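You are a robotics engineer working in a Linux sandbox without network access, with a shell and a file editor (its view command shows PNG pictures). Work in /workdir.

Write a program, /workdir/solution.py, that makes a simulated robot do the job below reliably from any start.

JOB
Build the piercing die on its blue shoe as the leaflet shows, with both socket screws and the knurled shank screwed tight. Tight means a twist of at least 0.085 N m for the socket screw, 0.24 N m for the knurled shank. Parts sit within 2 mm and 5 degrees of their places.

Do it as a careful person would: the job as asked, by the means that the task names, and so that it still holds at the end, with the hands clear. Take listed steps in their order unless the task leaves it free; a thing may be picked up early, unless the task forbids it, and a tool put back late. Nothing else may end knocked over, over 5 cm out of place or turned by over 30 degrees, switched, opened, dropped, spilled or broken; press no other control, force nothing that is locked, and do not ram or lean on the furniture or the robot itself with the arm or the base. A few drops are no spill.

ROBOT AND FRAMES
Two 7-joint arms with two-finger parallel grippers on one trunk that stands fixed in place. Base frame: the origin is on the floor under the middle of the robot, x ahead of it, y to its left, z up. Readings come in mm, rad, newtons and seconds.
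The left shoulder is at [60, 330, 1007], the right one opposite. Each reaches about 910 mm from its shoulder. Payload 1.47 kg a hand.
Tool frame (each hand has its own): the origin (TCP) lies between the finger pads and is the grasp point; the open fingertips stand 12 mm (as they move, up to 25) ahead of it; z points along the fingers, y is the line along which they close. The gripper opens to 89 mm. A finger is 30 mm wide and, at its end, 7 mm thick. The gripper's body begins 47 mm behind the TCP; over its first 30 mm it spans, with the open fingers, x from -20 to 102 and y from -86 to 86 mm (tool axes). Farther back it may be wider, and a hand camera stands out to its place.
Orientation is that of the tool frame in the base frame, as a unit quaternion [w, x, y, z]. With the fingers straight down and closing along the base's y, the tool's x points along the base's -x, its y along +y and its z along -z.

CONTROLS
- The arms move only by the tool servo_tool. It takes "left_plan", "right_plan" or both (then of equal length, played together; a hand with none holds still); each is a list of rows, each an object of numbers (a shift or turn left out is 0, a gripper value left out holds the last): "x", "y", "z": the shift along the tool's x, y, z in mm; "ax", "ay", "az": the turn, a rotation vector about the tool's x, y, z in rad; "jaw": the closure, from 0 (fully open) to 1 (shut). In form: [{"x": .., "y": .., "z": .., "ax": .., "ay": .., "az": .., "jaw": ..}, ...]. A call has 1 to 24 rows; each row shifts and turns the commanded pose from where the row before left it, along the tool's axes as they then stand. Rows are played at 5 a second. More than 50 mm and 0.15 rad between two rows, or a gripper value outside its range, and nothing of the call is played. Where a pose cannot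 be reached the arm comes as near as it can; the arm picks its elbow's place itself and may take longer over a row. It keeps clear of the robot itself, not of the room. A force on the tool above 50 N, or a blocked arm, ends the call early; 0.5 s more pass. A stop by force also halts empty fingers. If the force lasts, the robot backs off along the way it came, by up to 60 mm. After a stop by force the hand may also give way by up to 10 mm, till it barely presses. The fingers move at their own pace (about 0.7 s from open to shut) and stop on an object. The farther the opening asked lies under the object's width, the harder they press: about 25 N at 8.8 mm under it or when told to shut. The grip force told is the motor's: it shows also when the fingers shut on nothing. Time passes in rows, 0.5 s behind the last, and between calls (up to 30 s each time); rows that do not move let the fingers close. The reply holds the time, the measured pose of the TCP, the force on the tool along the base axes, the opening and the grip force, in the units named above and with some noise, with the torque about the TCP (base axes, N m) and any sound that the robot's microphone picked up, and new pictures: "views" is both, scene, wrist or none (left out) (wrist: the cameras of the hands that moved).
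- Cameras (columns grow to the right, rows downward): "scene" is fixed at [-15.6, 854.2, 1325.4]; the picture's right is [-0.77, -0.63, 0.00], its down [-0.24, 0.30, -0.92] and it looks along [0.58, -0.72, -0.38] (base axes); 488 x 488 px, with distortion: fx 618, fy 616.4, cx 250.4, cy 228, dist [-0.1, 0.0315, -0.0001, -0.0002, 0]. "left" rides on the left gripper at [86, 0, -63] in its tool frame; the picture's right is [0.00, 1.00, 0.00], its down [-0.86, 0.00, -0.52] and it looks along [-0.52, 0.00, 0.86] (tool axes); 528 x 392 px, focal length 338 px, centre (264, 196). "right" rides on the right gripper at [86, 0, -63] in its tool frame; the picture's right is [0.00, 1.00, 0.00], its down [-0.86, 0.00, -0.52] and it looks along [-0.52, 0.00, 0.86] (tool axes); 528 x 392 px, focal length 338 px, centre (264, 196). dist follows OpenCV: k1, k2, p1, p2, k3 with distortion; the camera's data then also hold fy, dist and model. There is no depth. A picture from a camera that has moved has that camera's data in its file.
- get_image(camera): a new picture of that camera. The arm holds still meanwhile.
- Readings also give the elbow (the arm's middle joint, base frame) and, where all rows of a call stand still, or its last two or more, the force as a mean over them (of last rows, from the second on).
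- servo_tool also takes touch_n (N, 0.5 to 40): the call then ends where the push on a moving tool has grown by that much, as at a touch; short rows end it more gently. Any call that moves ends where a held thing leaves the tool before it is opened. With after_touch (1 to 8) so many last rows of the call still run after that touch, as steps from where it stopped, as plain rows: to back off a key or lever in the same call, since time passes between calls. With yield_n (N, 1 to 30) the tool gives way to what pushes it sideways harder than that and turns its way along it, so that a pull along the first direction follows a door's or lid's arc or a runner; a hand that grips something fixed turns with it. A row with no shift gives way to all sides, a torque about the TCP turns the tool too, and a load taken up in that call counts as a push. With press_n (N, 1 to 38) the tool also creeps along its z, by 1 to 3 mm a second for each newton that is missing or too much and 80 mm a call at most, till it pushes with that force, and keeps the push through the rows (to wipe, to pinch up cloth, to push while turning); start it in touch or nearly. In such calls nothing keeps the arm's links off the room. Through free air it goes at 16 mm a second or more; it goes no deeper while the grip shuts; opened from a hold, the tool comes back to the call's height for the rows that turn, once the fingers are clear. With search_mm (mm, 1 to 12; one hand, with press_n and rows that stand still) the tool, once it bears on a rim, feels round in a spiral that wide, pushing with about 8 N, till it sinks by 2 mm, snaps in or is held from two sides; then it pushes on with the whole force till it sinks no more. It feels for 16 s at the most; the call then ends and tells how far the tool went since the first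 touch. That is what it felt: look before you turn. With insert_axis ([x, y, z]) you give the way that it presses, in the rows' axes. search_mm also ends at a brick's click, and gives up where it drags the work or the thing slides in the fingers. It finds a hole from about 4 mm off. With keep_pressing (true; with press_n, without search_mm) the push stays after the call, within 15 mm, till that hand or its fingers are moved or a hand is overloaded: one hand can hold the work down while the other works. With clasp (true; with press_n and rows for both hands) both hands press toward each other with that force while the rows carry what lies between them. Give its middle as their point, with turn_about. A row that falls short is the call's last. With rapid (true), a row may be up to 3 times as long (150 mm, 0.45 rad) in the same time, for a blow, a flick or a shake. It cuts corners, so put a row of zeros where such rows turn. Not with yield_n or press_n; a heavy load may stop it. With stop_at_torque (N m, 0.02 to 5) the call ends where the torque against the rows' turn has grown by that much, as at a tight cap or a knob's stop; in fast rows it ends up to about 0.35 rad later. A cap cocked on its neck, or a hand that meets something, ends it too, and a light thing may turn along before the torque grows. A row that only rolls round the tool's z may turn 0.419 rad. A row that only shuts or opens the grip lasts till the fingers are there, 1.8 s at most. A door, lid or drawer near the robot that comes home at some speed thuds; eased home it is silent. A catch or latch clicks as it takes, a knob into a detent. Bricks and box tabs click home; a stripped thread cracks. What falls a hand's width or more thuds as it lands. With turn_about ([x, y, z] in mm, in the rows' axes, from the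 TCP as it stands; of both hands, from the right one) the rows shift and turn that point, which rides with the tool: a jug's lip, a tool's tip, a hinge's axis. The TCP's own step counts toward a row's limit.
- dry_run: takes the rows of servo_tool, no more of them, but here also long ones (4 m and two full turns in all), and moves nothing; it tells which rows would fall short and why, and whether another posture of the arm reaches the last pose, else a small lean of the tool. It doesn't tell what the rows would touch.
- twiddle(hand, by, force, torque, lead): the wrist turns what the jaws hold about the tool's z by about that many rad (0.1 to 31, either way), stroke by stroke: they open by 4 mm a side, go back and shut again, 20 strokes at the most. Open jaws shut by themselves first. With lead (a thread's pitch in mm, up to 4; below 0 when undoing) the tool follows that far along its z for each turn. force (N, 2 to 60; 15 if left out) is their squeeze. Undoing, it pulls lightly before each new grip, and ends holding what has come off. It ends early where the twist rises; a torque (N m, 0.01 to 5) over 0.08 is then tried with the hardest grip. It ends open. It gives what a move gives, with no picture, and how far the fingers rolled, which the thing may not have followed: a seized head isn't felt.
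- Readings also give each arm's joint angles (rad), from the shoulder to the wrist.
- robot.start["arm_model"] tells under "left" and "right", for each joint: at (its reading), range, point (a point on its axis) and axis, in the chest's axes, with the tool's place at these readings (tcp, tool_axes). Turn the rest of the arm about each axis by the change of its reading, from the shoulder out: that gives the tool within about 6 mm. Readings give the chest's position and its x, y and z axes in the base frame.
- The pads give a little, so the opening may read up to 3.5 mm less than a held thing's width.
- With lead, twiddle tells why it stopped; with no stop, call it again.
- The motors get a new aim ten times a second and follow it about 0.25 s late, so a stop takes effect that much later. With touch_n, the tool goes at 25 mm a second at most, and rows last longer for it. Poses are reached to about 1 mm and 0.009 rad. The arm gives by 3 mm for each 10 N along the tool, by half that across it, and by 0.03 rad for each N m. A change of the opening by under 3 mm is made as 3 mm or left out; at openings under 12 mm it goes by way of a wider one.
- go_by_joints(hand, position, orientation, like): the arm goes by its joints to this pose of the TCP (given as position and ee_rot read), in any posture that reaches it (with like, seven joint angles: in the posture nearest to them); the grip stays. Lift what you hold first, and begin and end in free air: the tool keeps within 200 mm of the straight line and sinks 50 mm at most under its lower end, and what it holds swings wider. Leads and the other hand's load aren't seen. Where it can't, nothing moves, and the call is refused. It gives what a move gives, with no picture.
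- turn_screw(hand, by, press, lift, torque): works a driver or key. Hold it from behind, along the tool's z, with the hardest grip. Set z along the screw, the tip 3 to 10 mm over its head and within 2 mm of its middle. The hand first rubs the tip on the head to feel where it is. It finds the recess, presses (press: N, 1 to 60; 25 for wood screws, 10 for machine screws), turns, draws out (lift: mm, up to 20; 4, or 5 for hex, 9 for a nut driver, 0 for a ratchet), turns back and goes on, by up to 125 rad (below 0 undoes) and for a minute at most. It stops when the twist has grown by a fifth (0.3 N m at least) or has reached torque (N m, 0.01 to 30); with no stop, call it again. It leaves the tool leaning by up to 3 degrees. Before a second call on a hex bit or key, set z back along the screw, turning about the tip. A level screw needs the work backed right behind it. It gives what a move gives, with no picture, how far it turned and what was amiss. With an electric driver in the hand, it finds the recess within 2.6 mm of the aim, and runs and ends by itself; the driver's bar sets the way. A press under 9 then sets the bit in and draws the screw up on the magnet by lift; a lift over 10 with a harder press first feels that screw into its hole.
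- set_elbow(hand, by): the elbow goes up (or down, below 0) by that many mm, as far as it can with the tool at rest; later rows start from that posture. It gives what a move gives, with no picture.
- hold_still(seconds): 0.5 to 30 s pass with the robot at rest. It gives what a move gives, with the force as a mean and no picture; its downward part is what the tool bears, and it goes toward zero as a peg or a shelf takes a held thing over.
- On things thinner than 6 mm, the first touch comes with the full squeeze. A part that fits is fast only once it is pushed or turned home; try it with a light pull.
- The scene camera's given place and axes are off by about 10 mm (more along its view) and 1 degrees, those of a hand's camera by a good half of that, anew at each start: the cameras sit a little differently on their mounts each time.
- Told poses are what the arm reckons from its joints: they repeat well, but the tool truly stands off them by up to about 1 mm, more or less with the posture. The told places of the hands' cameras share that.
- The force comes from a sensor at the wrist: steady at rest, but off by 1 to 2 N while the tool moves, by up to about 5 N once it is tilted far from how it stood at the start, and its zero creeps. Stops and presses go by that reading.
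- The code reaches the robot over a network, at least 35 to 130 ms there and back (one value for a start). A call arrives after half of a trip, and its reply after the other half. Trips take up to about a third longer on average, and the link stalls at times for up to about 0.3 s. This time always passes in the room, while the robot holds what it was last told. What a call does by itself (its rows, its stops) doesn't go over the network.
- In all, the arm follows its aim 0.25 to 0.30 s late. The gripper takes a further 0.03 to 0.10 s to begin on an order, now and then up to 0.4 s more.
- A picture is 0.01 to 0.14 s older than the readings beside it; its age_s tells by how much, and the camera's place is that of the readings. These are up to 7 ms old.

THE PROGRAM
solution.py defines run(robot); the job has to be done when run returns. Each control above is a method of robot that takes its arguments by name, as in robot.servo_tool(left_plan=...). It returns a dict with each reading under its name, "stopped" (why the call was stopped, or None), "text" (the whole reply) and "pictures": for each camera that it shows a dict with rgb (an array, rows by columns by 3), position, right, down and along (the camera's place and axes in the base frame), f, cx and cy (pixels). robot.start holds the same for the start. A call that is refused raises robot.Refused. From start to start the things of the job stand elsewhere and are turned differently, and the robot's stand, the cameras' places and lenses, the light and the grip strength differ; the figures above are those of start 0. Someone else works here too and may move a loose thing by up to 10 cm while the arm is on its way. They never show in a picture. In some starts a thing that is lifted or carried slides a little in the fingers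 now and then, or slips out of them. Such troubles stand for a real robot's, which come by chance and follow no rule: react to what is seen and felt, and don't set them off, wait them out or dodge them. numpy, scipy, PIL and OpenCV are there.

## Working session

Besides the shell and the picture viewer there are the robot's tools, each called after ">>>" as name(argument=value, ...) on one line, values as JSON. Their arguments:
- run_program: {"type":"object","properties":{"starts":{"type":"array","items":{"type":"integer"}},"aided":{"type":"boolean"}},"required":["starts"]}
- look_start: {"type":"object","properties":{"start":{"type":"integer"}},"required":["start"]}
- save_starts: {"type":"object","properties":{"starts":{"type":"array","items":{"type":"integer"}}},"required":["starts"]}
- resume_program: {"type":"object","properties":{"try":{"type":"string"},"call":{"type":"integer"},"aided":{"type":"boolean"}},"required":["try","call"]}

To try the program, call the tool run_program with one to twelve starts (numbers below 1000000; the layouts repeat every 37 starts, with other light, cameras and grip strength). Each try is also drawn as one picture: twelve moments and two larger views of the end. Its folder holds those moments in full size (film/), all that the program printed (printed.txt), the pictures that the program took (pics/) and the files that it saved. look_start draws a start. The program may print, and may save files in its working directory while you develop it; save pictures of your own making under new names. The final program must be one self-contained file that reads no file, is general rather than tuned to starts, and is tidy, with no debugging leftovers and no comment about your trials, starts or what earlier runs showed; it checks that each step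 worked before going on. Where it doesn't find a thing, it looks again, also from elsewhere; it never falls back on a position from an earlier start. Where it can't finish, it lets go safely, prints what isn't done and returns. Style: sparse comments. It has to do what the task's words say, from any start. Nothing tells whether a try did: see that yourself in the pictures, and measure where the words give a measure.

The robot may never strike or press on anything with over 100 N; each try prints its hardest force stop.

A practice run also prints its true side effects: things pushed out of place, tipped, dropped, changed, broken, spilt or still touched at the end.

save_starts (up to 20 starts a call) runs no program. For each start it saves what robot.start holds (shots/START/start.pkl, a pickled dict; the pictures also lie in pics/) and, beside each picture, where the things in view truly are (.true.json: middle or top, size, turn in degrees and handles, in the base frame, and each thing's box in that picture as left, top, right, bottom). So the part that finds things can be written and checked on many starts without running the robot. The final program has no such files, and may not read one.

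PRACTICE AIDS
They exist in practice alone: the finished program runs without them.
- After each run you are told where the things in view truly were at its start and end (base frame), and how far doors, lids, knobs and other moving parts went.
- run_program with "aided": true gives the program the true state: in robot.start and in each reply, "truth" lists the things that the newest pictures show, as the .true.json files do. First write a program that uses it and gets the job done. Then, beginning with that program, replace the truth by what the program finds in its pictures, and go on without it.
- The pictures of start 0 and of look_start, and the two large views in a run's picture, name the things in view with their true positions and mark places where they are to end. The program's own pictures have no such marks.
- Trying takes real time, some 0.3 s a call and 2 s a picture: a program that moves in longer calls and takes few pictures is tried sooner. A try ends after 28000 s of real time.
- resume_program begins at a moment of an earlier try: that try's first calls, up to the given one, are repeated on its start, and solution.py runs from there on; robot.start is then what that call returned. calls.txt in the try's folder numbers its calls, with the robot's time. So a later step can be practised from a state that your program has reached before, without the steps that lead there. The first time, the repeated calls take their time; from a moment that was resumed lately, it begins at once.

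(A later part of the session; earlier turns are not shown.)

>>> run_program(starts=[94,220,225,226,227,228], aided=true)

```text
start 94: the program ran to its end; ended at 438 s after 182 calls; force stops 0; side effects: none; picture: runs/033_start94/film.png
truly, at the start (base frame, mm): die block middle [538.0, 78.0, 747.0], turned -89.0 degrees; stripper bridge middle [584.0, -258.0, 746.0], turned -111.0 degrees; punch plate middle [832.0, 48.0, 758.0], turned -96.0 degrees; backing plate middle [862.0, -207.0, 757.0], turned -101.0 degrees; guide pillar middle [758.0, 231.0, 796.0], turned -91.0 degrees; die spring middle [555.0, -21.0, 765.0], turned -108.0 degrees; steel dowel middle [698.0, 237.0, 768.0], turned -91.0 degrees; die bush middle [694.0, 94.0, 747.0], turned -60.0 degrees; piercing punch middle [675.0, -249.0, 765.0], turned -59.0 degrees; guide pillar middle [757.0, 151.0, 796.0], turned -91.0 degrees; die spring middle [582.0, -141.0, 765.0], turned -68.0 degrees; steel dowel middle [698.0, 192.0, 768.0], turned -91.0 degrees; die bush middle [636.0, -154.0, 747.0], turned -92.0 degrees; piercing punch middle [699.0, -288.0, 765.0], turned -59.0 degrees; socket screw middle [722.0, -326.0, 765.0], turned -59.0 degrees; socket screw middle [773.0, -295.0, 765.0], turned -59.0 degrees
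truly, at the end (base frame, mm): die block middle [538.0, 78.0, 747.0], turned -89.0 degrees; stripper bridge middle [584.0, -258.0, 746.0], turned -111.0 degrees; punch plate middle [710.0, -52.0, 817.0], turned -90.0 degrees; backing plate middle [710.0, -52.0, 826.0], turned -90.0 degrees; guide pillar middle [710.0, 34.0, 796.0], turned -90.0 degrees; die spring middle [710.0, 34.0, 787.0], turned -107.0 degrees; steel dowel middle [698.0, 237.0, 768.0], turned -91.0 degrees; die bush middle [694.0, 94.0, 747.0], turned -60.0 degrees; piercing punch middle [675.0, -249.0, 765.0], turned -59.0 degrees; guide pillar middle [710.0, -136.0, 796.0], turned -102.0 degrees; die spring middle [710.0, -136.0, 787.0], turned -69.0 degrees; steel dowel middle [698.0, 192.0, 768.0], turned -91.0 degrees; die bush middle [636.0, -154.0, 747.0], turned -92.0 degrees; piercing punch middle [699.0, -288.0, 765.0], turned -59.0 degrees; socket screw middle [722.0, -326.0, 765.0], turned -59.0 degrees; socket screw middle [773.0, -295.0, 765.0], turned -59.0 degrees

start 220: the program ran to its end; ended at 595 s after 246 calls; force stops 0; side effects: none; picture: runs/033_start220/film.png
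truly, at the start (base frame, mm): die block middle [572.0, 212.0, 747.0], turned -61.0 degrees; stripper bridge middle [564.0, -259.0, 746.0], turned -121.0 degrees; punch plate middle [827.0, 76.0, 758.0], turned -104.0 degrees; backing plate middle [849.0, -211.0, 757.0], turned -87.0 degrees; guide pillar middle [732.0, 258.0, 796.0], turned -97.0 degrees; die spring middle [709.0, 113.0, 765.0], turned -97.0 degrees; steel dowel middle [673.0, 270.0, 768.0], turned -97.0 degrees; die bush middle [628.0, 69.0, 747.0], turned -89.0 degrees; piercing punch middle [690.0, -273.0, 765.0], turned -74.0 degrees; guide pillar middle [722.0, 178.0, 796.0], turned -97.0 degrees; die spring middle [600.0, -154.0, 765.0], turned -59.0 degrees; steel dowel middle [668.0, 225.0, 768.0], turned -97.0 degrees; die bush middle [557.0, -121.0, 747.0], turned -100.0 degrees; piercing punch middle [702.0, -316.0, 765.0], turned -74.0 degrees; socket screw middle [715.0, -360.0, 765.0], turned -74.0 degrees; socket screw middle [773.0, -343.0, 765.0], turned -74.0 degrees
truly, at the end (base frame, mm): die block middle [572.0, 212.0, 747.0], turned -61.0 degrees; stripper bridge middle [564.0, -259.0, 746.0], turned -121.0 degrees; punch plate middle [710.0, -50.0, 817.0], turned -90.0 degrees; backing plate middle [710.0, -50.0, 826.0], turned -90.0 degrees; guide pillar middle [710.0, 35.0, 796.0], turned -89.0 degrees; die spring middle [710.0, 35.0, 787.0], turned 97.0 degrees; steel dowel middle [673.0, 270.0, 768.0], turned -97.0 degrees; die bush middle [628.0, 69.0, 747.0], turned -89.0 degrees; piercing punch middle [690.0, -273.0, 765.0], turned -74.0 degrees; guide pillar middle [710.0, -135.0, 796.0], turned -125.0 degrees; die spring middle [709.0, -134.0, 787.0], turned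 -58.0 degrees; die bush middle [557.0, -121.0, 747.0], turned -100.0 degrees; piercing punch middle [702.0, -316.0, 765.0], turned -74.0 degrees; socket screw middle [715.0, -360.0, 765.0], turned -74.0 degrees; socket screw middle [773.0, -343.0, 765.0], turned -74.0 degrees; knurled shank middle [662.0, 180.0, 780.0], turned -97.0 degrees
Trying again: the spring slipped out of the fingers.
Trying again: the spring does not go in.
Trying again: the backing plate slipped out of the fingers.

start 225: the program ran to its end; ended at 389 s after 154 calls; force stops 0; side effects: none; picture: runs/033_start225/film.png
truly, at the start (base frame, mm): die block middle [553.0, 158.0, 747.0], turned -75.0 degrees; stripper bridge middle [565.0, -271.0, 746.0], turned -100.0 degrees; punch plate middle [821.0, 77.0, 758.0], turned -93.0 degrees; backing plate middle [858.0, -197.0, 757.0], turned -92.0 degrees; guide pillar middle [718.0, 251.0, 796.0], turned -78.0 degrees; die spring middle [626.0, 38.0, 765.0], turned -80.0 degrees; steel dowel middle [658.0, 244.0, 768.0], turned -78.0 degrees; die bush middle [625.0, -25.0, 747.0], turned -60.0 degrees; piercing punch middle [670.0, -264.0, 765.0], turned -96.0 degrees; guide pillar middle [734.0, 172.0, 796.0], turned -78.0 degrees; die spring middle [530.0, -64.0, 765.0], turned -83.0 degrees; steel dowel middle [667.0, 199.0, 768.0], turned -78.0 degrees; die bush middle [579.0, -130.0, 747.0], turned -80.0 degrees; piercing punch middle [665.0, -309.0, 765.0], turned -96.0 degrees; socket screw middle [660.0, -354.0, 765.0], turned -96.0 degrees; socket screw middle [719.0, -360.0, 765.0], turned -96.0 degrees
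truly, at the end (base frame, mm): die block middle [553.0, 158.0, 747.0], turned -75.0 degrees; stripper bridge middle [565.0, -271.0, 746.0], turned -100.0 degrees; punch plate middle [710.0, -49.0, 817.0], turned -90.0 degrees; backing plate middle [710.0, -50.0, 826.0], turned -90.0 degrees; guide pillar middle [710.0, 35.0, 796.0], turned -75.0 degrees; die spring middle [710.0, 36.0, 787.0], turned -79.0 degrees; steel dowel middle [658.0, 243.0, 768.0], turned -78.0 degrees; die bush middle [625.0, -25.0, 747.0], turned -60.0 degrees; piercing punch middle [670.0, -264.0, 765.0], turned -96.0 degrees; guide pillar middle [710.0, -135.0, 796.0], turned -89.0 degrees; die spring middle [710.0, -134.0, 787.0], turned -82.0 degrees; steel dowel middle [667.0, 199.0, 768.0], turned -78.0 degrees; die bush middle [579.0, -130.0, 747.0], turned -80.0 degrees; piercing punch middle [665.0, -309.0, 765.0], turned -96.0 degrees; socket screw middle [660.0, -354.0, 765.0], turned -96.0 degrees; socket screw middle [719.0, -360.0, 765.0], turned -96.0 degrees
Trying again: the rest slipped out of the fingers.
Not done: a plate's rest may be out of its place.

start 226: the program ran to its end; ended at 436 s after 174 calls; force stops 0; side effects: none; picture: runs/033_start226/film.png
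truly, at the start (base frame, mm): die block middle [618.0, 146.0, 747.0], turned -88.0 degrees; stripper bridge middle [536.0, -274.0, 746.0], turned -95.0 degrees; punch plate middle [858.0, 114.0, 758.0], turned -97.0 degrees; backing plate middle [884.0, -129.0, 757.0], turned -79.0 degrees; guide pillar middle [753.0, 256.0, 796.0], turned -96.0 degrees; die spring middle [545.0, -85.0, 765.0], turned -80.0 degrees; steel dowel middle [694.0, 267.0, 768.0], turned -96.0 degrees; die bush middle [591.0, -22.0, 747.0], turned -111.0 degrees; piercing punch middle [674.0, -275.0, 765.0], turned -64.0 degrees; guide pillar middle [745.0, 176.0, 796.0], turned -96.0 degrees; die spring middle [558.0, -132.0, 765.0], turned -104.0 degrees; steel dowel middle [689.0, 222.0, 768.0], turned -96.0 degrees; die bush middle [629.0, -119.0, 747.0], turned -107.0 degrees; piercing punch middle [694.0, -315.0, 765.0], turned -64.0 degrees; socket screw middle [714.0, -356.0, 765.0], turned -64.0 degrees; socket screw middle [768.0, -329.0, 765.0], turned -64.0 degrees
truly, at the end (base frame, mm): die block middle [618.0, 146.0, 747.0], turned -88.0 degrees; stripper bridge middle [536.0, -274.0, 746.0], turned -95.0 degrees; punch plate middle [710.0, -50.0, 817.0], turned -90.0 degrees; backing plate middle [709.0, -49.0, 826.0], turned -91.0 degrees; guide pillar middle [710.0, 36.0, 796.0], turned -90.0 degrees; die spring middle [710.0, -135.0, 787.0], turned -111.0 degrees; steel dowel middle [694.0, 267.0, 768.0], turned -96.0 degrees; die bush middle [591.0, -22.0, 747.0], turned -111.0 degrees; piercing punch middle [674.0, -275.0, 765.0], turned -64.0 degrees; guide pillar middle [709.0, -135.0, 796.0], turned -120.0 degrees; die spring middle [710.0, 36.0, 787.0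], turned -103.0 degrees; steel dowel middle [689.0, 222.0, 768.0], turned -96.0 degrees; die bush middle [629.0, -119.0, 747.0], turned -107.0 degrees; piercing punch middle [694.0, -315.0, 765.0], turned -64.0 degrees; socket screw middle [714.0, -356.0, 765.0], turned -64.0 degrees; socket screw middle [768.0, -329.0, 765.0], turned -64.0 degrees
Trying again: the spring slipped out of the fingers.

start 227: the program ran to its end; ended at 431 s after 167 calls; force stops 0; side effects: none; picture: runs/033_start227/film.png
truly, at the start (base frame, mm): die block middle [548.0, 144.0, 747.0], turned -96.0 degrees; stripper bridge middle [550.0, -285.0, 746.0], turned -80.0 degrees; punch plate middle [871.0, 104.0, 758.0], turned -84.0 degrees; backing plate middle [817.0, -126.0, 757.0], turned -97.0 degrees; guide pillar middle [739.0, 254.0, 796.0], turned -95.0 degrees; die spring middle [583.0, 52.0, 765.0], turned -102.0 degrees; steel dowel middle [680.0, 264.0, 768.0], turned -95.0 degrees; die bush middle [636.0, 14.0, 747.0], turned -103.0 degrees; piercing punch middle [665.0, -270.0, 765.0], turned -93.0 degrees; guide pillar middle [732.0, 174.0, 796.0], turned -95.0 degrees; die spring middle [686.0, -207.0, 765.0], turned -83.0 degrees; steel dowel middle [676.0, 219.0, 768.0], turned -95.0 degrees; die bush middle [589.0, -138.0, 747.0], turned -118.0 degrees; piercing punch middle [662.0, -315.0, 765.0], turned -93.0 degrees; socket screw middle [660.0, -360.0, 765.0], turned -93.0 degrees; socket screw middle [720.0, -363.0, 765.0], turned -93.0 degrees
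truly, at the end (base frame, mm): die block middle [548.0, 144.0, 747.0], turned -96.0 degrees; stripper bridge middle [550.0, -285.0, 746.0], turned -80.0 degrees; punch plate middle [710.0, -50.0, 817.0], turned -90.0 degrees; backing plate middle [710.0, -49.0, 826.0], turned -90.0 degrees; guide pillar middle [710.0, 35.0, 796.0], turned -90.0 degrees; die spring middle [709.0, 35.0, 787.0], turned -101.0 degrees; steel dowel middle [679.0, 264.0, 768.0], turned -95.0 degrees; die bush middle [636.0, 14.0, 747.0], turned -103.0 degrees; piercing punch middle [665.0, -270.0, 765.0], turned -93.0 degrees; guide pillar middle [710.0, -135.0, 796.0], turned -105.0 degrees; die spring middle [710.0, -135.0, 787.0], turned -83.0 degrees; steel dowel middle [676.0, 219.0, 768.0], turned -95.0 degrees; die bush middle [589.0, -138.0, 747.0], turned -118.0 degrees; piercing punch middle [662.0, -315.0, 765.0], turned -93.0 degrees; socket screw middle [660.0, -360.0, 765.0], turned -93.0 degrees; socket screw middle [720.0, -363.0, 765.0], turned -93.0 degrees
Trying again: the rest slipped out of the fingers.
Trying again: the punch plate slipped out of the fingers.

start 228: the program ran to its end; ended at 427 s after 170 calls; force stops 0; side effects: none; picture: runs/033_start228/film.png
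truly, at the start (base frame, mm): die block middle [573.0, 176.0, 747.0], turned -110.0 degrees; stripper bridge middle [547.0, -276.0, 746.0], turned -101.0 degrees; punch plate middle [882.0, 83.0, 758.0], turned -85.0 degrees; backing plate middle [822.0, -173.0, 757.0], turned -99.0 degrees; guide pillar middle [756.0, 192.0, 796.0], turned -115.0 degrees; die spring middle [552.0, -5.0, 765.0], turned -56.0 degrees; steel dowel middle [704.0, 222.0, 768.0], turned -115.0 degrees; die bush middle [613.0, -31.0, 747.0], turned -83.0 degrees; piercing punch middle [684.0, -252.0, 765.0], turned -98.0 degrees; guide pillar middle [722.0, 120.0, 796.0], turned -115.0 degrees; die spring middle [606.0, -171.0, 765.0], turned -79.0 degrees; steel dowel middle [685.0, 182.0, 768.0], turned -115.0 degrees; die bush middle [590.0, -84.0, 747.0], turned -98.0 degrees; piercing punch middle [678.0, -297.0, 765.0], turned -98.0 degrees; socket screw middle [672.0, -341.0, 765.0], turned -98.0 degrees; socket screw middle [732.0, -349.0, 765.0], turned -98.0 degrees
truly, at the end (base frame, mm): die block middle [573.0, 176.0, 747.0], turned -110.0 degrees; stripper bridge middle [547.0, -276.0, 746.0], turned -101.0 degrees; punch plate middle [710.0, -50.0, 817.0], turned -90.0 degrees; backing plate middle [710.0, -50.0, 826.0], turned -90.0 degrees; guide pillar middle [710.0, 35.0, 796.0], turned -120.0 degrees; die spring middle [710.0, -135.0, 787.0], turned -54.0 degrees; steel dowel middle [704.0, 222.0, 768.0], turned -115.0 degrees; die bush middle [613.0, -31.0, 747.0], turned -83.0 degrees; piercing punch middle [684.0, -252.0, 765.0], turned -98.0 degrees; guide pillar middle [710.0, -135.0, 796.0], turned -119.0 degrees; die spring middle [710.0, 34.0, 787.0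], turned -79.0 degrees; steel dowel middle [685.0, 182.0, 768.0], turned -115.0 degrees; die bush middle [590.0, -84.0, 747.0], turned -98.0 degrees; piercing punch middle [678.0, -297.0, 765.0], turned -98.0 degrees; socket screw middle [672.0, -341.0, 765.0], turned -98.0 degrees; socket screw middle [732.0, -349.0, 765.0], turned -98.0 degrees
Trying again: the rest slipped out of the fingers.
```

```bash
cd /workdir/runs; for s in 94 220 225 226 227 228; do echo "== $s"; grep -E "rest|ASTRAY|DROP|TROUBLE|limit|blocked" 033_start$s/log.txt | grep -v -E "spot |sits|guess|seen" | cut -c1-130 | head -30; done; echo; grep -v -E "spot |guess|socket" 033_start220/log.txt | awk '$1>=55 && $1<=150' | cut -c1-170
```

```text
== 94
 133   330 found rest [830.33 341.99 745.98] [0. 0. 1.] -175.8 T[] 
 133   330 rest [ -1.96 294.01   0.  ] 10 
 133   330 plan rest left 35 4 0.0 11.0 10.9 
 145   356 found rest [832.81  43.01 745.98] [0. 0. 1.] -5.3 T[] 
 145   356 rest [ 0.52 -4.97  0.  ] 0 
 167   406 found rest [ 800.89 -425.77  745.98] [0. 0. 1.] -20.6 T[] 
 167   406 rest [ -60.37 -218.67    0.  ] -10 
 167   406 plan rest right 35 -21 0.0 10.9 6.5 
 179   430 found rest [ 862.19 -208.18  745.98] [0. 0. 1.] -10.4 T[] 
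 179   430 rest [ 0.93 -1.08  0.  ] 0 
 179   430 ASTRAY 0 
== 220
  67   190 TROUBLE the spring slipped out of the fingers 
 104   278   * servo_tool the left wrist leant on something, up to 17 N | stopped in row 3 (left hand): the arm was blocked; the c
 108   284   * servo_tool the left wrist leant on something, up to 50 N | hardest press of base, trunk or arm so far: 43 N | stopp
 109   285   * servo_tool the left wrist leant on something, up to 51 N | hardest press of base, trunk or arm so far: 47 N | stopp
 116   293   * servo_tool the left wrist leant on something, up to 36 N | hardest press of base, trunk or arm so far: 47 N | stopp
 117   294   * servo_tool the left wrist leant on something, up to 46 N | hardest press of base, trunk or arm so far: 47 N | stopp
 118   295 TROUBLE the spring does not go in 
 188   452 found rest [833.2   86.59 745.91] [0. 0. 1.] -10.2 T[] 
 188   452 rest [ 5.97 11.25  0.  ] 3 
 202   489 TROUBLE the backing plate slipped out of the fingers 
 231   563 found rest [ 811.85 -476.04  745.91] [0. 0. 1.] -22.6 T[] 
 231   563 rest [ -35.64 -265.81    0.  ] -25 
 231   563 plan rest right 25 -23 2.1 10.9 7.6 
 243   588 found rest [ 848.   -214.96  745.91] [0. 0. 1.] -177.7 T[] 
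 243   588 rest [ 0.51 -4.73  0.  ] 0 
 243   588 ASTRAY 0 
== 225
 106   278 found rest [764.56 287.16 746.27] [0. 0. 1.] -177.5 T[] 
 106   278 rest [-56.73 210.71   0.  ] 5 
 106   278 plan rest left 35 3 0.0 11.0 10.9 
 118   304 found rest [823.2   77.8  746.27] [0. 0. 1.] -2.6 T[] 
 118   304 rest [1.92 1.35 0.  ] 0 
 136   345 found rest [ 779.89 -456.65  746.27] [0. 0. 1.] -38.8 T[] 
 136   345 rest [ -77.69 -260.32    0.  ] -37 
 136   345 plan rest none 
 136   345 plan rest right 25 -39 2.1 10.7 9.1 
 141   358 DROP row 4 [825.0, -321.1, 847.6] None 
 142   361 TROUBLE the rest slipped out of the fingers 
 145   367 found rest [ 795.28 -417.34  746.27] [0. 0. 1.] -47.4 T[] 
 145   367 rest [ -62.3  -221.01    0.  ] -45 
 145   367 plan rest right 35 -47 0.0 2.3 7.6 
 150   380 DROP row 2 [836.8, -340.2, 847.2] None 
 151   382 TROUBLE the rest slipped out of the fingers 
 151   382 TROUBLE the rest slipped out of the fingers 
 151   382 ASTRAY 1 
== 226
  78   220 TROUBLE the spring slipped out of the fingers 
 123   330 found rest [763.41 396.45 746.3 ] [0. 0. 1.] -167.4 T[] 
 123   330 rest [-93.37 280.96   0.  ] 20 
 123   330 plan rest left 35 13 0.0 11.0 11.0 
 135   354 found rest [856.87 113.77 746.3 ] [0. 0. 1.] -7.2 T[] 
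 135   354 rest [ 0.09 -1.73  0.  ] 0 
 157   401 found rest [ 801.23 -437.39  746.3 ] [0. 0. 1.] -19.1 T[] 
 157   401 rest [ -83.46 -310.54    0.  ] -31 
 157   401 plan rest none 
 157   401 plan rest right 35 -19 0.0 7.4 8.9 
 171   428 found rest [ 886.76 -144.88  746.3 ] [0. 0. 1.] -158.2 T[] 
 171   428 rest [  2.08 -18.02   0.  ] 10 
 171   428 ASTRAY 0 
== 227
  42   159 found rest [ 807.48 -220.33  746.41] [0. 0. 1.] -178.6 T[] 
  42   159 rest [ -9.99 -93.95   0.  ] 8 
  42   159 plan rest right 35 1 0.0 10.9 10.8 
  47   169 DROP row 1 [799.3, -158.3, 849.0] None 
  48   170 TROUBLE the rest slipped out of the fingers 
  51   175 found rest [ 810.76 -210.61  746.41] [0. 0. 1.] -9.2 T[] 
  51   175 rest [ -6.71 -84.23   0.  ] -3 
  51   175 plan rest right 35 -9 0.0 10.8 10.8 
  56   186 DROP row 4 [818.0, -64.2, 849.1] None 
  57   188 TROUBLE the rest slipped out of the fingers 
  57   188 TROUBLE the rest slipped out of the fingers 
  60   194 found rest [ 824.53 -160.63  746.41] [0. 0. 1.] -25.7 T[] 
 125   333 TROUBLE the punch plate slipped out of the fingers 
 144   381 found rest [ 824.33 -160.48  746.41] [0. 0. 1.] -25.7 T[] 
 144   381 rest [  6.87 -34.09   0.  ] -19 
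 148   391 found rest [870.64 105.49 746.41] [0. 0. 1.] -172.3 T[] 
 148   391 rest [0.37 1.83 0.  ] 2 
 164   423 ASTRAY 0 
== 228
  42   155 found rest [ 809.83 -256.02  746.79] [0. 0. 1.] -8.7 T[] 
  42   155 rest [-13.13 -82.53   0.  ] 0 
  42   155 plan rest right 35 -9 0.0 6.6 10.8 
  54   179 found rest [ 824.28 -175.06  746.79] [0. 0. 1.] -8.9 T[] 
  54   179 rest [ 1.32 -1.56  0.  ] 0 
 131   347 found rest [814.25 267.44 746.79] [0. 0. 1.] -155.8 T[] 
 131   347 rest [-68.44 184.07   0.  ] 19 
 131   347 plan rest left 45 24 0.7 10.8 10.8 
 136   357 DROP row 1 [778.8, 318.9, 848.0] None 
 137   359 TROUBLE the rest slipped out of the fingers 
 140   364 found rest [811.87 275.32 746.79] [0. 0. 1.] -166.0 T[] 
 140   364 rest [-70.82 191.96   0.  ] 9 
 140   364 plan rest left 45 14 0.7 10.9 10.8 
 152   389 found rest [883.88  79.39 746.79] [0. 0. 1.] -174.6 T[] 
 152   389 rest [ 1.19 -3.97  0.  ] 0 
 167   419 ASTRAY 0 

  56   170 inhand [ 0.2   0.   -0.89] -0.13 0.66 #13
  56   170 die [-0.19 -0.26  0.03] 0.01 score 0.98 #14
  57   172 above [-0.03 -0.31 18.41] entry 16.0 early 0.0 merit 12.5 
  58   173 down [ 0.64 -0.55  0.11] [-0.7  0.8  3.6] 
  61   178 sits T[[710,35,796,-90,0],[710,-135,796,-125,0]] #15
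  61   178 plan spring left 40 -45 0.0 10.8 5.1 
  62   182 seen spring [-0.17 -0.02  0.  ] 0.0 score 0.75 #16
  65   187 shut 26.9 28.7 [ 0.1 -0.1  1.1] [ 0.46 -0.15 -0.04] 
  67   190   * servo_tool stopped in row 6 (left hand): the held thing left the tool; the commanded pose is now the measured one 
  67   190 TROUBLE the spring slipped out of the fingers 
  70   196 found spring [671.4   87.47 764.41] [0. 0. 1.] 118.5 T[[664,81,753,-57,90],[600,-154,765,-59,0]] 
  70   196 plan spring left 40 -16 0.0 11.0 5.1 
  71   200 seen spring [-2.01 -2.53  0.  ] 0.0 score 0.36 #20
  74   205 shut 0.0 22.0 [ 0.5 -0.2  5.1] [ 1.75 -0.93  3.96] 
  75   207 vain [ 1.65 -0.83  4.16] 
  78   213 found spring [653.51  79.72 763.82] [-0.   -0.28  0.96] -72.7 T[[666,85,753,-67,90],[600,-154,765,-59,0]] 
  78   213 plan spring left 40 -45 0.0 10.8 5.1 
  79   217 seen spring [-0.74  1.12  0.  ] 0.0 score 0.29 #24
  81   221 untwist left [ 0.9   0.21 -0.63  2.12  0.51  0.35 -0.52] -> [ 0.4   0.01 -0.    2.5  -0.   -0.11  0.  ] 
  84   225 found spring [666.65  83.88 752.61] [-0.93 -0.38  0.  ] 0.0 T[[666,85,753,-67,90],[600,-154,765,-59,0]] 
  84   225 plan spring none 
  84   225 plan spring none 
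  84   225 plan spring none 
  84   225 slide spring right [ 2.72 19.81  0.  ] 17.16 22 28 
  88   242 slid [ 5.41 21.84  0.36] [ 1.5 -2.   8.6] -0.4 16.1 
  93   253 untwist left [ 0.7   0.21 -0.47  2.12  0.44  0.31 -0.46] -> [ 0.36  0.03 -0.    2.49  0.   -0.13 -0.  ] 
  96   257 track rack [0.21 0.27 0.  ] 0.2 0.8 0.8 
  96   257 found spring [668.43 102.92 752.61] [0.91 0.42 0.  ] 0.0 T[[669,104,753,-67,90],[600,-154,765,-59,0]] 
  96   257 plan spring left 90 25 0.0 4.2 4.9 
  97   264 seen spring [-0.04 -0.08  0.  ] 0.0 score 0.62 #31
 100   270 shut 26.2 28.1 [ 0.2 -0.5  1.7] [0.41 0.15 0.46] 
 103   277 inhand [-5.05  0.   -5.5 ] 10.58 0.65 #32
 103   277 die [ 0.68 -1.06  0.15] 0.03 score 0.82 #33
 104   278   * servo_tool the left wrist leant on something, up to 17 N | stopped in row 3 (left hand): the arm was blocked; the commanded pose is now the measured one 
 104   278 early touch [-0.84  2.03 93.31] 84.0 
 105   280   * servo_tool the left wrist leant on something, up to 18 N 
 106   282 inhand [1.64 0.   0.46] -2.18 0.44 #34
 106   282 die [-0.   -0.47  0.01] 0.08 score 0.8 #35
 107   283   * servo_tool the left wrist leant on something, up to 10 N 
 107   283 above [ 0.2   0.2  87.28] entry 84.0 early 41.6 merit 4.5 
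 108   284   * servo_tool the left wrist leant on something, up to 50 N | hardest press of base, trunk or arm so far: 43 N | stopped in row 2 (left hand): the arm was blo
 108   284 down [ 1.61 -0.39 89.28] [ 0.2 -0.1  0.3] 
 109   285   * servo_tool the left wrist leant on something, up to 51 N | hardest press of base, trunk or arm so far: 47 N | stopped in row 2 (left hand): the arm was blo
 109   285 search [ 2.98 -0.44 91.31] [ 0.2 -0.1  0.2] 
 110   286   * servo_tool the left wrist leant on something, up to 14 N | hardest press of base, trunk or arm so far: 47 N 
 111   288   * servo_tool the left wrist leant on something, up to 7 N | hardest press of base, trunk or arm so far: 47 N 
 111   288 inhand [2.68 0.   1.05] -3.6 0.38 #36
 111   288 die [ 0.33 -0.22  0.01] -0.05 score 0.82 #37
 112   289   * servo_tool hardest press of base, trunk or arm so far: 47 N 
 113   290   * servo_tool hardest press of base, trunk or arm so far: 47 N 
 114   291   * servo_tool hardest press of base, trunk or arm so far: 47 N 
 115   292   * servo_tool hardest press of base, trunk or arm so far: 47 N 
 115   292 above [-0.31  0.61 86.46] entry 84.0 early 41.6 merit 4.5 
 116   293   * servo_tool the left wrist leant on something, up to 36 N | hardest press of base, trunk or arm so far: 47 N | stopped in row 3 (left hand): the arm was blo
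 116   293 down [ 1.25  0.4  87.44] [ 0.2 -0.2  0.1] 
 117   294   * servo_tool the left wrist leant on something, up to 46 N | hardest press of base, trunk or arm so far: 47 N | stopped in row 2 (left hand): the arm was blo
 117   294 search [ 3.14  0.12 89.91] [ 0.2 -0.1  0.3] 
 118   295   * servo_tool the left wrist leant on something, up to 16 N | hardest press of base, trunk or arm so far: 47 N 
 118   295 TROUBLE the spring does not go in 
 119   298   * servo_tool hardest press of base, trunk or arm so far: 47 N 
 119   298 untwist left [ 0.79  0.93 -0.58  1.85 -0.04 -1.3   0.48] -> [ 0.52  0.48  0.1   1.43  0.1   1.2  -1.39] 
 120   302   * go_by_joints hardest press of base, trunk or arm so far: 47 N 
 121   304   * servo_tool hardest press of base, trunk or arm so far: 47 N 
 122   306   * servo_tool hardest press of base, trunk or arm so far: 47 N | stopped in row 6 (left hand): the force on the tool changed by as much as was asked; the comm
 123   308   * servo_tool hardest press of base, trunk or arm so far: 47 N 
 124   309   * servo_tool hardest press of base, trunk or arm so far: 47 N 
 125   314   * servo_tool hardest press of base, trunk or arm so far: 47 N 
 126   315   * servo_tool hardest press of base, trunk or arm so far: 47 N 
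 126   315 untwist right [-0.89 -0.17  0.68  2.22  0.22  0.81 -0.33] -> [ 0.73  0.08 -0.04  2.16 -0.11  0.5   0.22] 
 127   317   * go_by_joints hardest press of base, trunk or arm so far: 47 N 
 128   319   * servo_tool hardest press of base, trunk or arm so far: 47 N 
 129   321   * servo_tool hardest press of base, trunk or arm so far: 47 N 
 130   322   * servo_tool hardest press of base, trunk or arm so far: 47 N 
 130   322 found spring [553.41 -34.88 751.37] [0.38 0.92 0.04] 0.1 T[[555,-35,753,157,90],[600,-154,765,-59,0]] 
 130   322 plan spring right 62 68 0.0 10.7 8.3 
 131   328   * servo_tool hardest press of base, trunk or arm so far: 47 N 
 131   328 seen spring [ 0.25 -0.25  0.  ] -0.48 score 0.5 #41
 132   330   * servo_tool hardest press of base, trunk or arm so far: 47 N 
 133   332   * servo_tool hardest press of base, trunk or arm so far: 47 N 
 134   334   * servo_tool hardest press of base, trunk or arm so far: 47 N 
 134   334 shut 26.2 28.3 [-1.9  3.1  4.1] [0.08 0.39 0.78] 
 135   335   * servo_tool hardest press of base, trunk or arm so far: 47 N 
 136   340   * servo_tool hardest press of base, trunk or arm so far: 47 N 
 136   340 inhand [-1.17  0.   -0.24] 2.18 0.92 #42
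 136   340 die [-1.76  1.36  0.01] 0.08 score 0.92 #43
 137   342   * servo_tool hardest press of base, trunk or arm so far: 47 N 
 138   343   * servo_tool hardest press of base, trunk or arm so far: 47 N 
 139   344   * servo_tool hardest press of base, trunk or arm so far: 47 N 
 140   345   * servo_tool hardest press of base, trunk or arm so far: 47 N 
 140   345 above [-0.12 -0.63 87.76] entry 84.0 early 0.0 merit 9.8 
 141   349   * servo_tool hardest press of base, trunk or arm so far: 47 N 
 141   349 down [ 1.13  0.34 -0.88] [ 5.  -1.   2.1] 
 142   350   * servo_tool hardest press of base, trunk or arm so far: 47 N 
 143   352   * servo_tool hardest press of base, trunk or arm so far: 47 N 
 144   353   * servo_tool hardest press of base, trunk or arm so far: 47 N 
 144   353 sits T[[710,35,787,97,0],[600,-154,765,-59,0]] #44
 144   353 plan spring right 40 15 0.0 11.0 5.1 
 145   356   * servo_tool hardest press of base, trunk or arm so far: 47 N 
 145   356 seen spring [-0.12  0.53  0.  ] 0.0 score 0.67 #45
 146   358   * servo_tool hardest press of base, trunk or arm so far: 47 N 
 147   360   * servo_tool hardest press of base, trunk or arm so far: 47 N 
 148   361   * servo_tool hardest press of base, trunk or arm so far: 47 N 
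 148   361 shut 26.9 28.5 [ 2.9 -1.3  0.5] [ 0.82 -0.1   0.86] 
 149   362   * servo_tool hardest press of base, trunk or arm so far: 47 N 
 150   365   * servo_tool hardest press of base, trunk or arm so far: 47 N 
 150   365 inhand [ 0.98 -0.   -2.04] -1.37 0.72 #46
 150   365 die [0.81 1.16 0.05] -0.22 score 0.89 #47
```

```bash
cd /workdir/dev; ls; ls src; wc -l src/*; cat src/60_tow.py
```

```text
base.py
brief.py
build.sh
cal.pkl
clean.py
core.py
ed.py
exp1.py
exp2.py
exp3.py
exp4.py
exp5.py
exp6.py
exp7.py
hooks.py
kin.py
lay.py
lg.py
log.py
mock.py
modes.py
mont.py
mounts.pkl
plain.py
show.py
src
src_v1
src_v10
src_v11
src_v12
src_v2
src_v3
src_v4
src_v5
src_v6
src_v7
src_v8
src_v9
st.py
t1.py
t10.py
t11.py
t12.py
t13.py
t14.py
t15.py
t16.py
t17.py
t18.py
t19.py
t2.py
t20.py
t21.py
t22.py
t23.py
t24.py
t25.py
t26.py
t27.py
t28.py
t29.py
t3.py
t30.py
t31.py
t32.py
t33.py
t34.py
t35.py
t36.py
t37.py
t38.py
t39.py
t4.py
t5.py
t6.py
t7.py
t8.py
t9.py
v0.py
10_geom.py
20_vision.py
30_arm.py
40_bench.py
50_job.py
60_tow.py
70_job.py
   273 src/10_geom.py
   386 src/20_vision.py
   274 src/30_arm.py
   317 src/40_bench.py
   538 src/50_job.py
   215 src/60_tow.py
   124 src/70_job.py
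  2127 total


# ---------------------------------------------------------------- the long plates

LONG_PLATES = ("punch plate", "backing plate")
HOLE, PLATE_END, BAR = 85.0, 105.0, 63.0


def hook_pose(point, heading):
    """The pose at which the shut fingertips' corner hangs in the pillar hole that opens at the point."""
    R = pointing(heading, 45)
    return point - UP * 6.4 - R @ [-15, 0, fingertip(0)], R


def underside(bar, u):
    """The height of a plate's underside at u along it, while the rest's outer bar is at `bar` along it."""
    return REST_HEIGHT * (PLATE_END - u) / (PLATE_END - bar) if bar > -PLATE_END else 0.0


class Towing(Hands):
    """The long plates lie beyond the reach of a grasp, so they are first drawn to the free bench beside the racks
    with a fingertip in a pillar hole. `end` is 1 for the outer hole and -1 for the inner one, which pushes."""

    def rests(self):
        return [part for part in self.loose if part.kind == "rest"]

    def home_of(self, rest):
        """A rest is only ever drawn away from the other one, so the nearest home is its own."""
        return min(self.homes, key=lambda home: distance(home.p, rest.p))

    def rest_under(self, plate):
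        rest = min(self.rests(), key=lambda rest: distance(rest.p, plate.p), default=None)
        raised = plate.middle[2] - plate.shape.height / 2 > self.z + 2.5
        return rest if rest and raised and (abs((rest.p - plate.p) @ plate.R)[:2] < [175, 45]).all() else None

    def bar(self, plate):
        """Where along the plate the outer bar of its rest is."""
        rest = self.rest_under(plate)
        return BAR + (rest.p - plate.p)[:2] @ unit(plate.R[:2, 0]) if rest else -2 * PLATE_END

    def trails(self, plate, end):
        """Yields paths of the hole, each with the plate's directions along it for two ways of trailing."""
        side = np.sign(plate.R[1, 0])
        s = np.arange(0, 430 if end > 0 else 150, 10.0)
        shapes = (product((-45, -28, -14, 0, 10, 20, 32), (50, 110, 170, 230), (0, 30, 60)) if end > 0
                  else product((-8, 0, 8), [999], [0]))
        for veer, run, bend in shapes:
            angles = np.radians(plate.yaw + side * ((bend + veer) * np.clip((s - run) / 90, 0, 1) - veer))
            steps = 10 * np.stack([np.cos(angles), np.sin(angles), 0 * s], 1)
            path = plate.at(HOLE * end, 0, 0) * [1, 1, 0] + np.cumsum(steps, 0) - steps[0]
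            along = [np.tile(unit(plate.R[:, 0] * [1, 1, 0]), (2, 1))]
            for step in steps[1:]:
                along.append(unit(along[-1] * [[130], [190]] + end * step))
            yield path, np.array(along)

    def best_drag(self, arm, plate, source, end):
        """The margin, the poses of the hook and the plate's last pose for the best way to drag it."""
        rest = self.rest_under(plate)
        relief, points = Relief(self.things(source, rest), self.z), self.cloud(source)
        outline = rectangle(210, 46, 0, 3, 8)[:, :3]
        first_bar, back, options = self.bar(plate), max(BACK + 10, plate.cloud()[:, 0].max() + 12), []
        for path, along in self.trails(plate, end):
            middles = path[:, None] - end * HOLE * along
            rim = (middles[:, :, None] + along[:, :, None] * outline[:, :1]
                   + np.cross(UP, along)[:, :, None] * outline[:, 1:2])
            room = np.min([relief.room(rim), back - rim[..., 0], 610 - abs(rim[..., 1] - self.shoe.p[1])], (0, 2, 3))
            # Where the plate starts in a tight spot, it only must not get into a tighter one.
            tight = np.logical_and.accumulate((room < 6) & (room > room[0] - 3))
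            room = np.minimum.accumulate(np.maximum(room, np.maximum(10 - 5 * np.arange(len(path)), 4 * tight)))
            bars = first_bar - np.cumsum([0, *(np.diff(middles[:, 0], axis=0) * along[1:, 0]).sum(1)])
            for n in range(3, len(path), 3 if end > 0 else 2):
                may_stop = bars[n] < -135 if end > 0 else bars[n] > -88 and abs(bars[n]) > 12
                if room[n] > 1 and not tight[n] and may_stop:
                    last = plate.moved(middles[n].mean(0) + UP * self.z, spin(bearing(along[n].sum(0))))
                    if end < 0:
                        last.p[2] += underside(min(bars[n], 0), 0)
                        last.R = last.R @ rot([0, (bars[n] < 0) * REST_HEIGHT / (PLATE_END - bars[n]), 0])
                    margin = min(room[n], 10)
                    if end > 0:
                        margin = min(margin, self.ease(last, points, [arm]))
                    bonus = min(room[n], 25) / 8 - n / 12 - 1.5 * np.linalg.norm(unit(path[1] - path[0]) - along[0, 0])
                    options.append((margin, bonus, path[:n + 1], bars[:n + 1], last))
        best = (-np.inf, -np.inf, None, None)
        for margin, bonus, path, bars, last in sorted(options, key=lambda option: -option[0] - option[1])[:24]:
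            if margin + bonus <= best[0] + best[1] or best[0] > 9:
                break
            # The hook tips the plate off the bar before it would tip by itself.
            tipped = np.clip(((38 if end > 0 else -10) - bars) / 25, 0, 1)
            heights = [REST_HEIGHT + share * (underside(min(bar, 13), HOLE * end) - REST_HEIGHT)
                       for bar, share in zip(bars, tipped)]
            holes = path + UP * (self.z + plate.shape.height + np.array(heights))[:, None]
            holes[0] = plate.at(HOLE * end, 0, plate.shape.height)
            ways = [[hook_pose(hole, arm.radial(holes[0]) + aside) for hole in holes] for aside in range(-60, 61, 12)]
            hand, poses = max(((min(self.merit(arm, *pose, 0, points) for pose in way[::3] + way[-1:]), way)
                               for way in ways), key=lambda option: option[0])
            margin = min(margin, hand)
            if end < 0 and margin > 0 and margin + bonus > best[0] + best[1]:
                margin = min(margin, self.best_drag(arm, last, source, 1)[0])
            if margin + bonus > best[0] + best[1]:
                best = (margin, bonus, poses, last)
        return best[0], best[2], best[3]

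    def pull(self, arm, poses, on_rest, zero):
        """Draws the hooked plate along. A hard push at first tips it over the bar, so that the rest stays behind."""
        poses = [(np.array([*p[:2], arm.p[2]]), R) for p, R in poses]
        for force, step, part in ((20 if on_rest else 5, 4, poses[1:8]), (5, 10.5, poses[8:])):
            for first in range(0, len(part), 16):
                stretch = [(np.array([*p[:2], arm.p[2]]), R) for p, R in part[first:first + 16]]
                done = arm.press(force + zero, *[{}] * (3 * (step == 4)), *stretch, step=step)
                log("pulled", done, arm.pose()[0] - stretch[-1][0], arm.read("ft_force"))
                if not done:
                    return

    def tow(self, plate):
        """Drags a plate once toward where it can be grasped. Returns where to look for it, or None if it can't."""
        arm, rest = self.nearer_arm(plate.p), self.rest_under(plate)
        outward = plate if plate.R[1, 0] * arm.sign > 0 else plate.moved(R=plate.R @ spin(180))
        end, (margin, poses, last) = 1, self.best_drag(arm, outward, plate, 1)
        if margin < 7:
            other = (outward, -1) if rest else (outward.moved(R=outward.R @ spin(180)), 1)
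            drag = self.best_drag(arm, other[0], plate, other[1])
            if drag[0] > margin + 1:
                (outward, end), (margin, poses, last) = other, drag
        if margin < 0:
            return None
        log("tow", plate.kind, end, round(margin, 1), len(poses), round(heading_of(poses[0][1])), last.p, round(last.yaw))
        p, R = poses[0]
        self.travel(arm, p + UP * 55, R, OPEN, look=True)
        view, seen = arm.view(), outward
        for reaches in ((9, 6, 4), (3, 2, 1.5, 1.5)):
            seen = fit(seen, [view], FLAT, reaches, self.things(plate))
        shift = seen.at(HOLE * end, 0, 0) - outward.at(HOLE * end, 0, 0)
        log("hole", shift, round(seen.score, 2), view, seen)
        if seen.score < 0.5:
            return plate.middle
        arm.go(0, {}, {}, (p + shift + UP * 13, R), step=20, settle=2)
        zero = arm.read("ft_force")[2]
        arm.follow((p + shift - UP * 5, R), step=3, touch_n=4, free=False)
        log("hooked", arm.pose()[0] - p - shift, arm.read("ft_force"), zero)
        near = plate.middle
        if arm.pose()[0][2] < p[2] + 3.5:
            shift = arm.pose()[0] - p
            poses = [(q + shift, R) for q, _ in poses]
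            if end > 0:
                self.pull(arm, poses, bool(rest), zero)
            else:
                arm.follow(*poses[1:], touch_n=20, free=False)
            near = last.middle + level(arm.p - poses[-1][0])
        arm.rise(35, step=8)
        return near

    def bring_within_reach(self, kind):
        plate, stuck = self.locate(kind), False
        for _ in range(7):
            if self.ease(plate, self.cloud(plate)) > 1.5:
                return plate
            before, rest = plate, self.rest_under(plate)
            if rest:
                self.astray.append(self.home_of(rest))
            near = None if stuck and not rest else self.tow(plate)
            plate = self.find_anew(plate, self.slide(plate) if near is None else near)
            stuck = not stuck and distance(plate.p, before.p) < 5
            if rest and plate.p[2] > self.z + 2.5:
                # The rest still bears the plate, so it cannot be far from the plate's middle.
                leeway, axes = np.array([60 if plate.lean < 2 else 165, 30, 0]), spin(plate.yaw)
                offset = level(rest.p - plate.p) @ axes
                if (abs(offset) > leeway).any():
                    rest.p = rest.p + axes @ (np.clip(offset, -leeway, leeway) - offset)
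                    rest.R = spin(plate.yaw + 90)
        raise Trouble(f"the {kind} cannot be brought within reach")

    def find_rest(self, home):
        """Looks where the rest that belongs to a home is now."""
        for arm in self.arms:
            self.unload(arm)
            if arm.dropped:
                self.loose.append(arm.dropped)
                arm.dropped = None
        rest = next((rest for rest in self.rests() if self.home_of(rest) is home), home.moved())
        try:
            found = self.find_anew(rest)
            if self.home_of(found) is not home:
                self.forget(found)
                raise Trouble("the rest was not found")
            return found
        except Trouble:
            self.loose.append(rest)
            raise

    def put_back(self, home):
        """Looks whether a rest came along with its plate, and if so carries it back."""
        places = [Place(home.moved(home.p + [dx, dy, 0], home.R @ spin(turn)), (0, 180), self.z, 0, 4)
                  for dx, dy, turn in product((0, -20), (0, -15, 15), (0, -10, 10))]
        for left in reversed(range(4)):
            rest = self.find_rest(home)
            log("rest", rest.p - home.p, round(wrap(rest.yaw - home.yaw, 180)))
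            if distance(rest.p, home.p) < 40 and abs(wrap(rest.yaw - home.yaw, 180)) < 22:
                return
            if not left:
                raise Trouble("a plate's rest is out of place")
            plan = self.plan(rest, places[:1]) or self.plan(rest, places)
            if not plan:
                rest.p += level(self.slide(rest, [level(place.part.p - rest.p) for place in places]) - rest.middle)
            elif self.take(plan[0], rest, *plan[1:3], sure=True):
                self.set_down(plan[0], plan[3])

    def tidy_rests(self):
        laden = [self.rest_under(part) for part in self.loose if part.kind in LONG_PLATES]
        for home in dict.fromkeys(self.astray):
            if all(self.home_of(rest) is not home for rest in laden if rest):
                try:
                    self.persist(self.put_back, home, attempts=2)
                    self.astray = [other for other in self.astray if other is not home]
                except Trouble as trouble:
                    log("TROUBLE", trouble)
```

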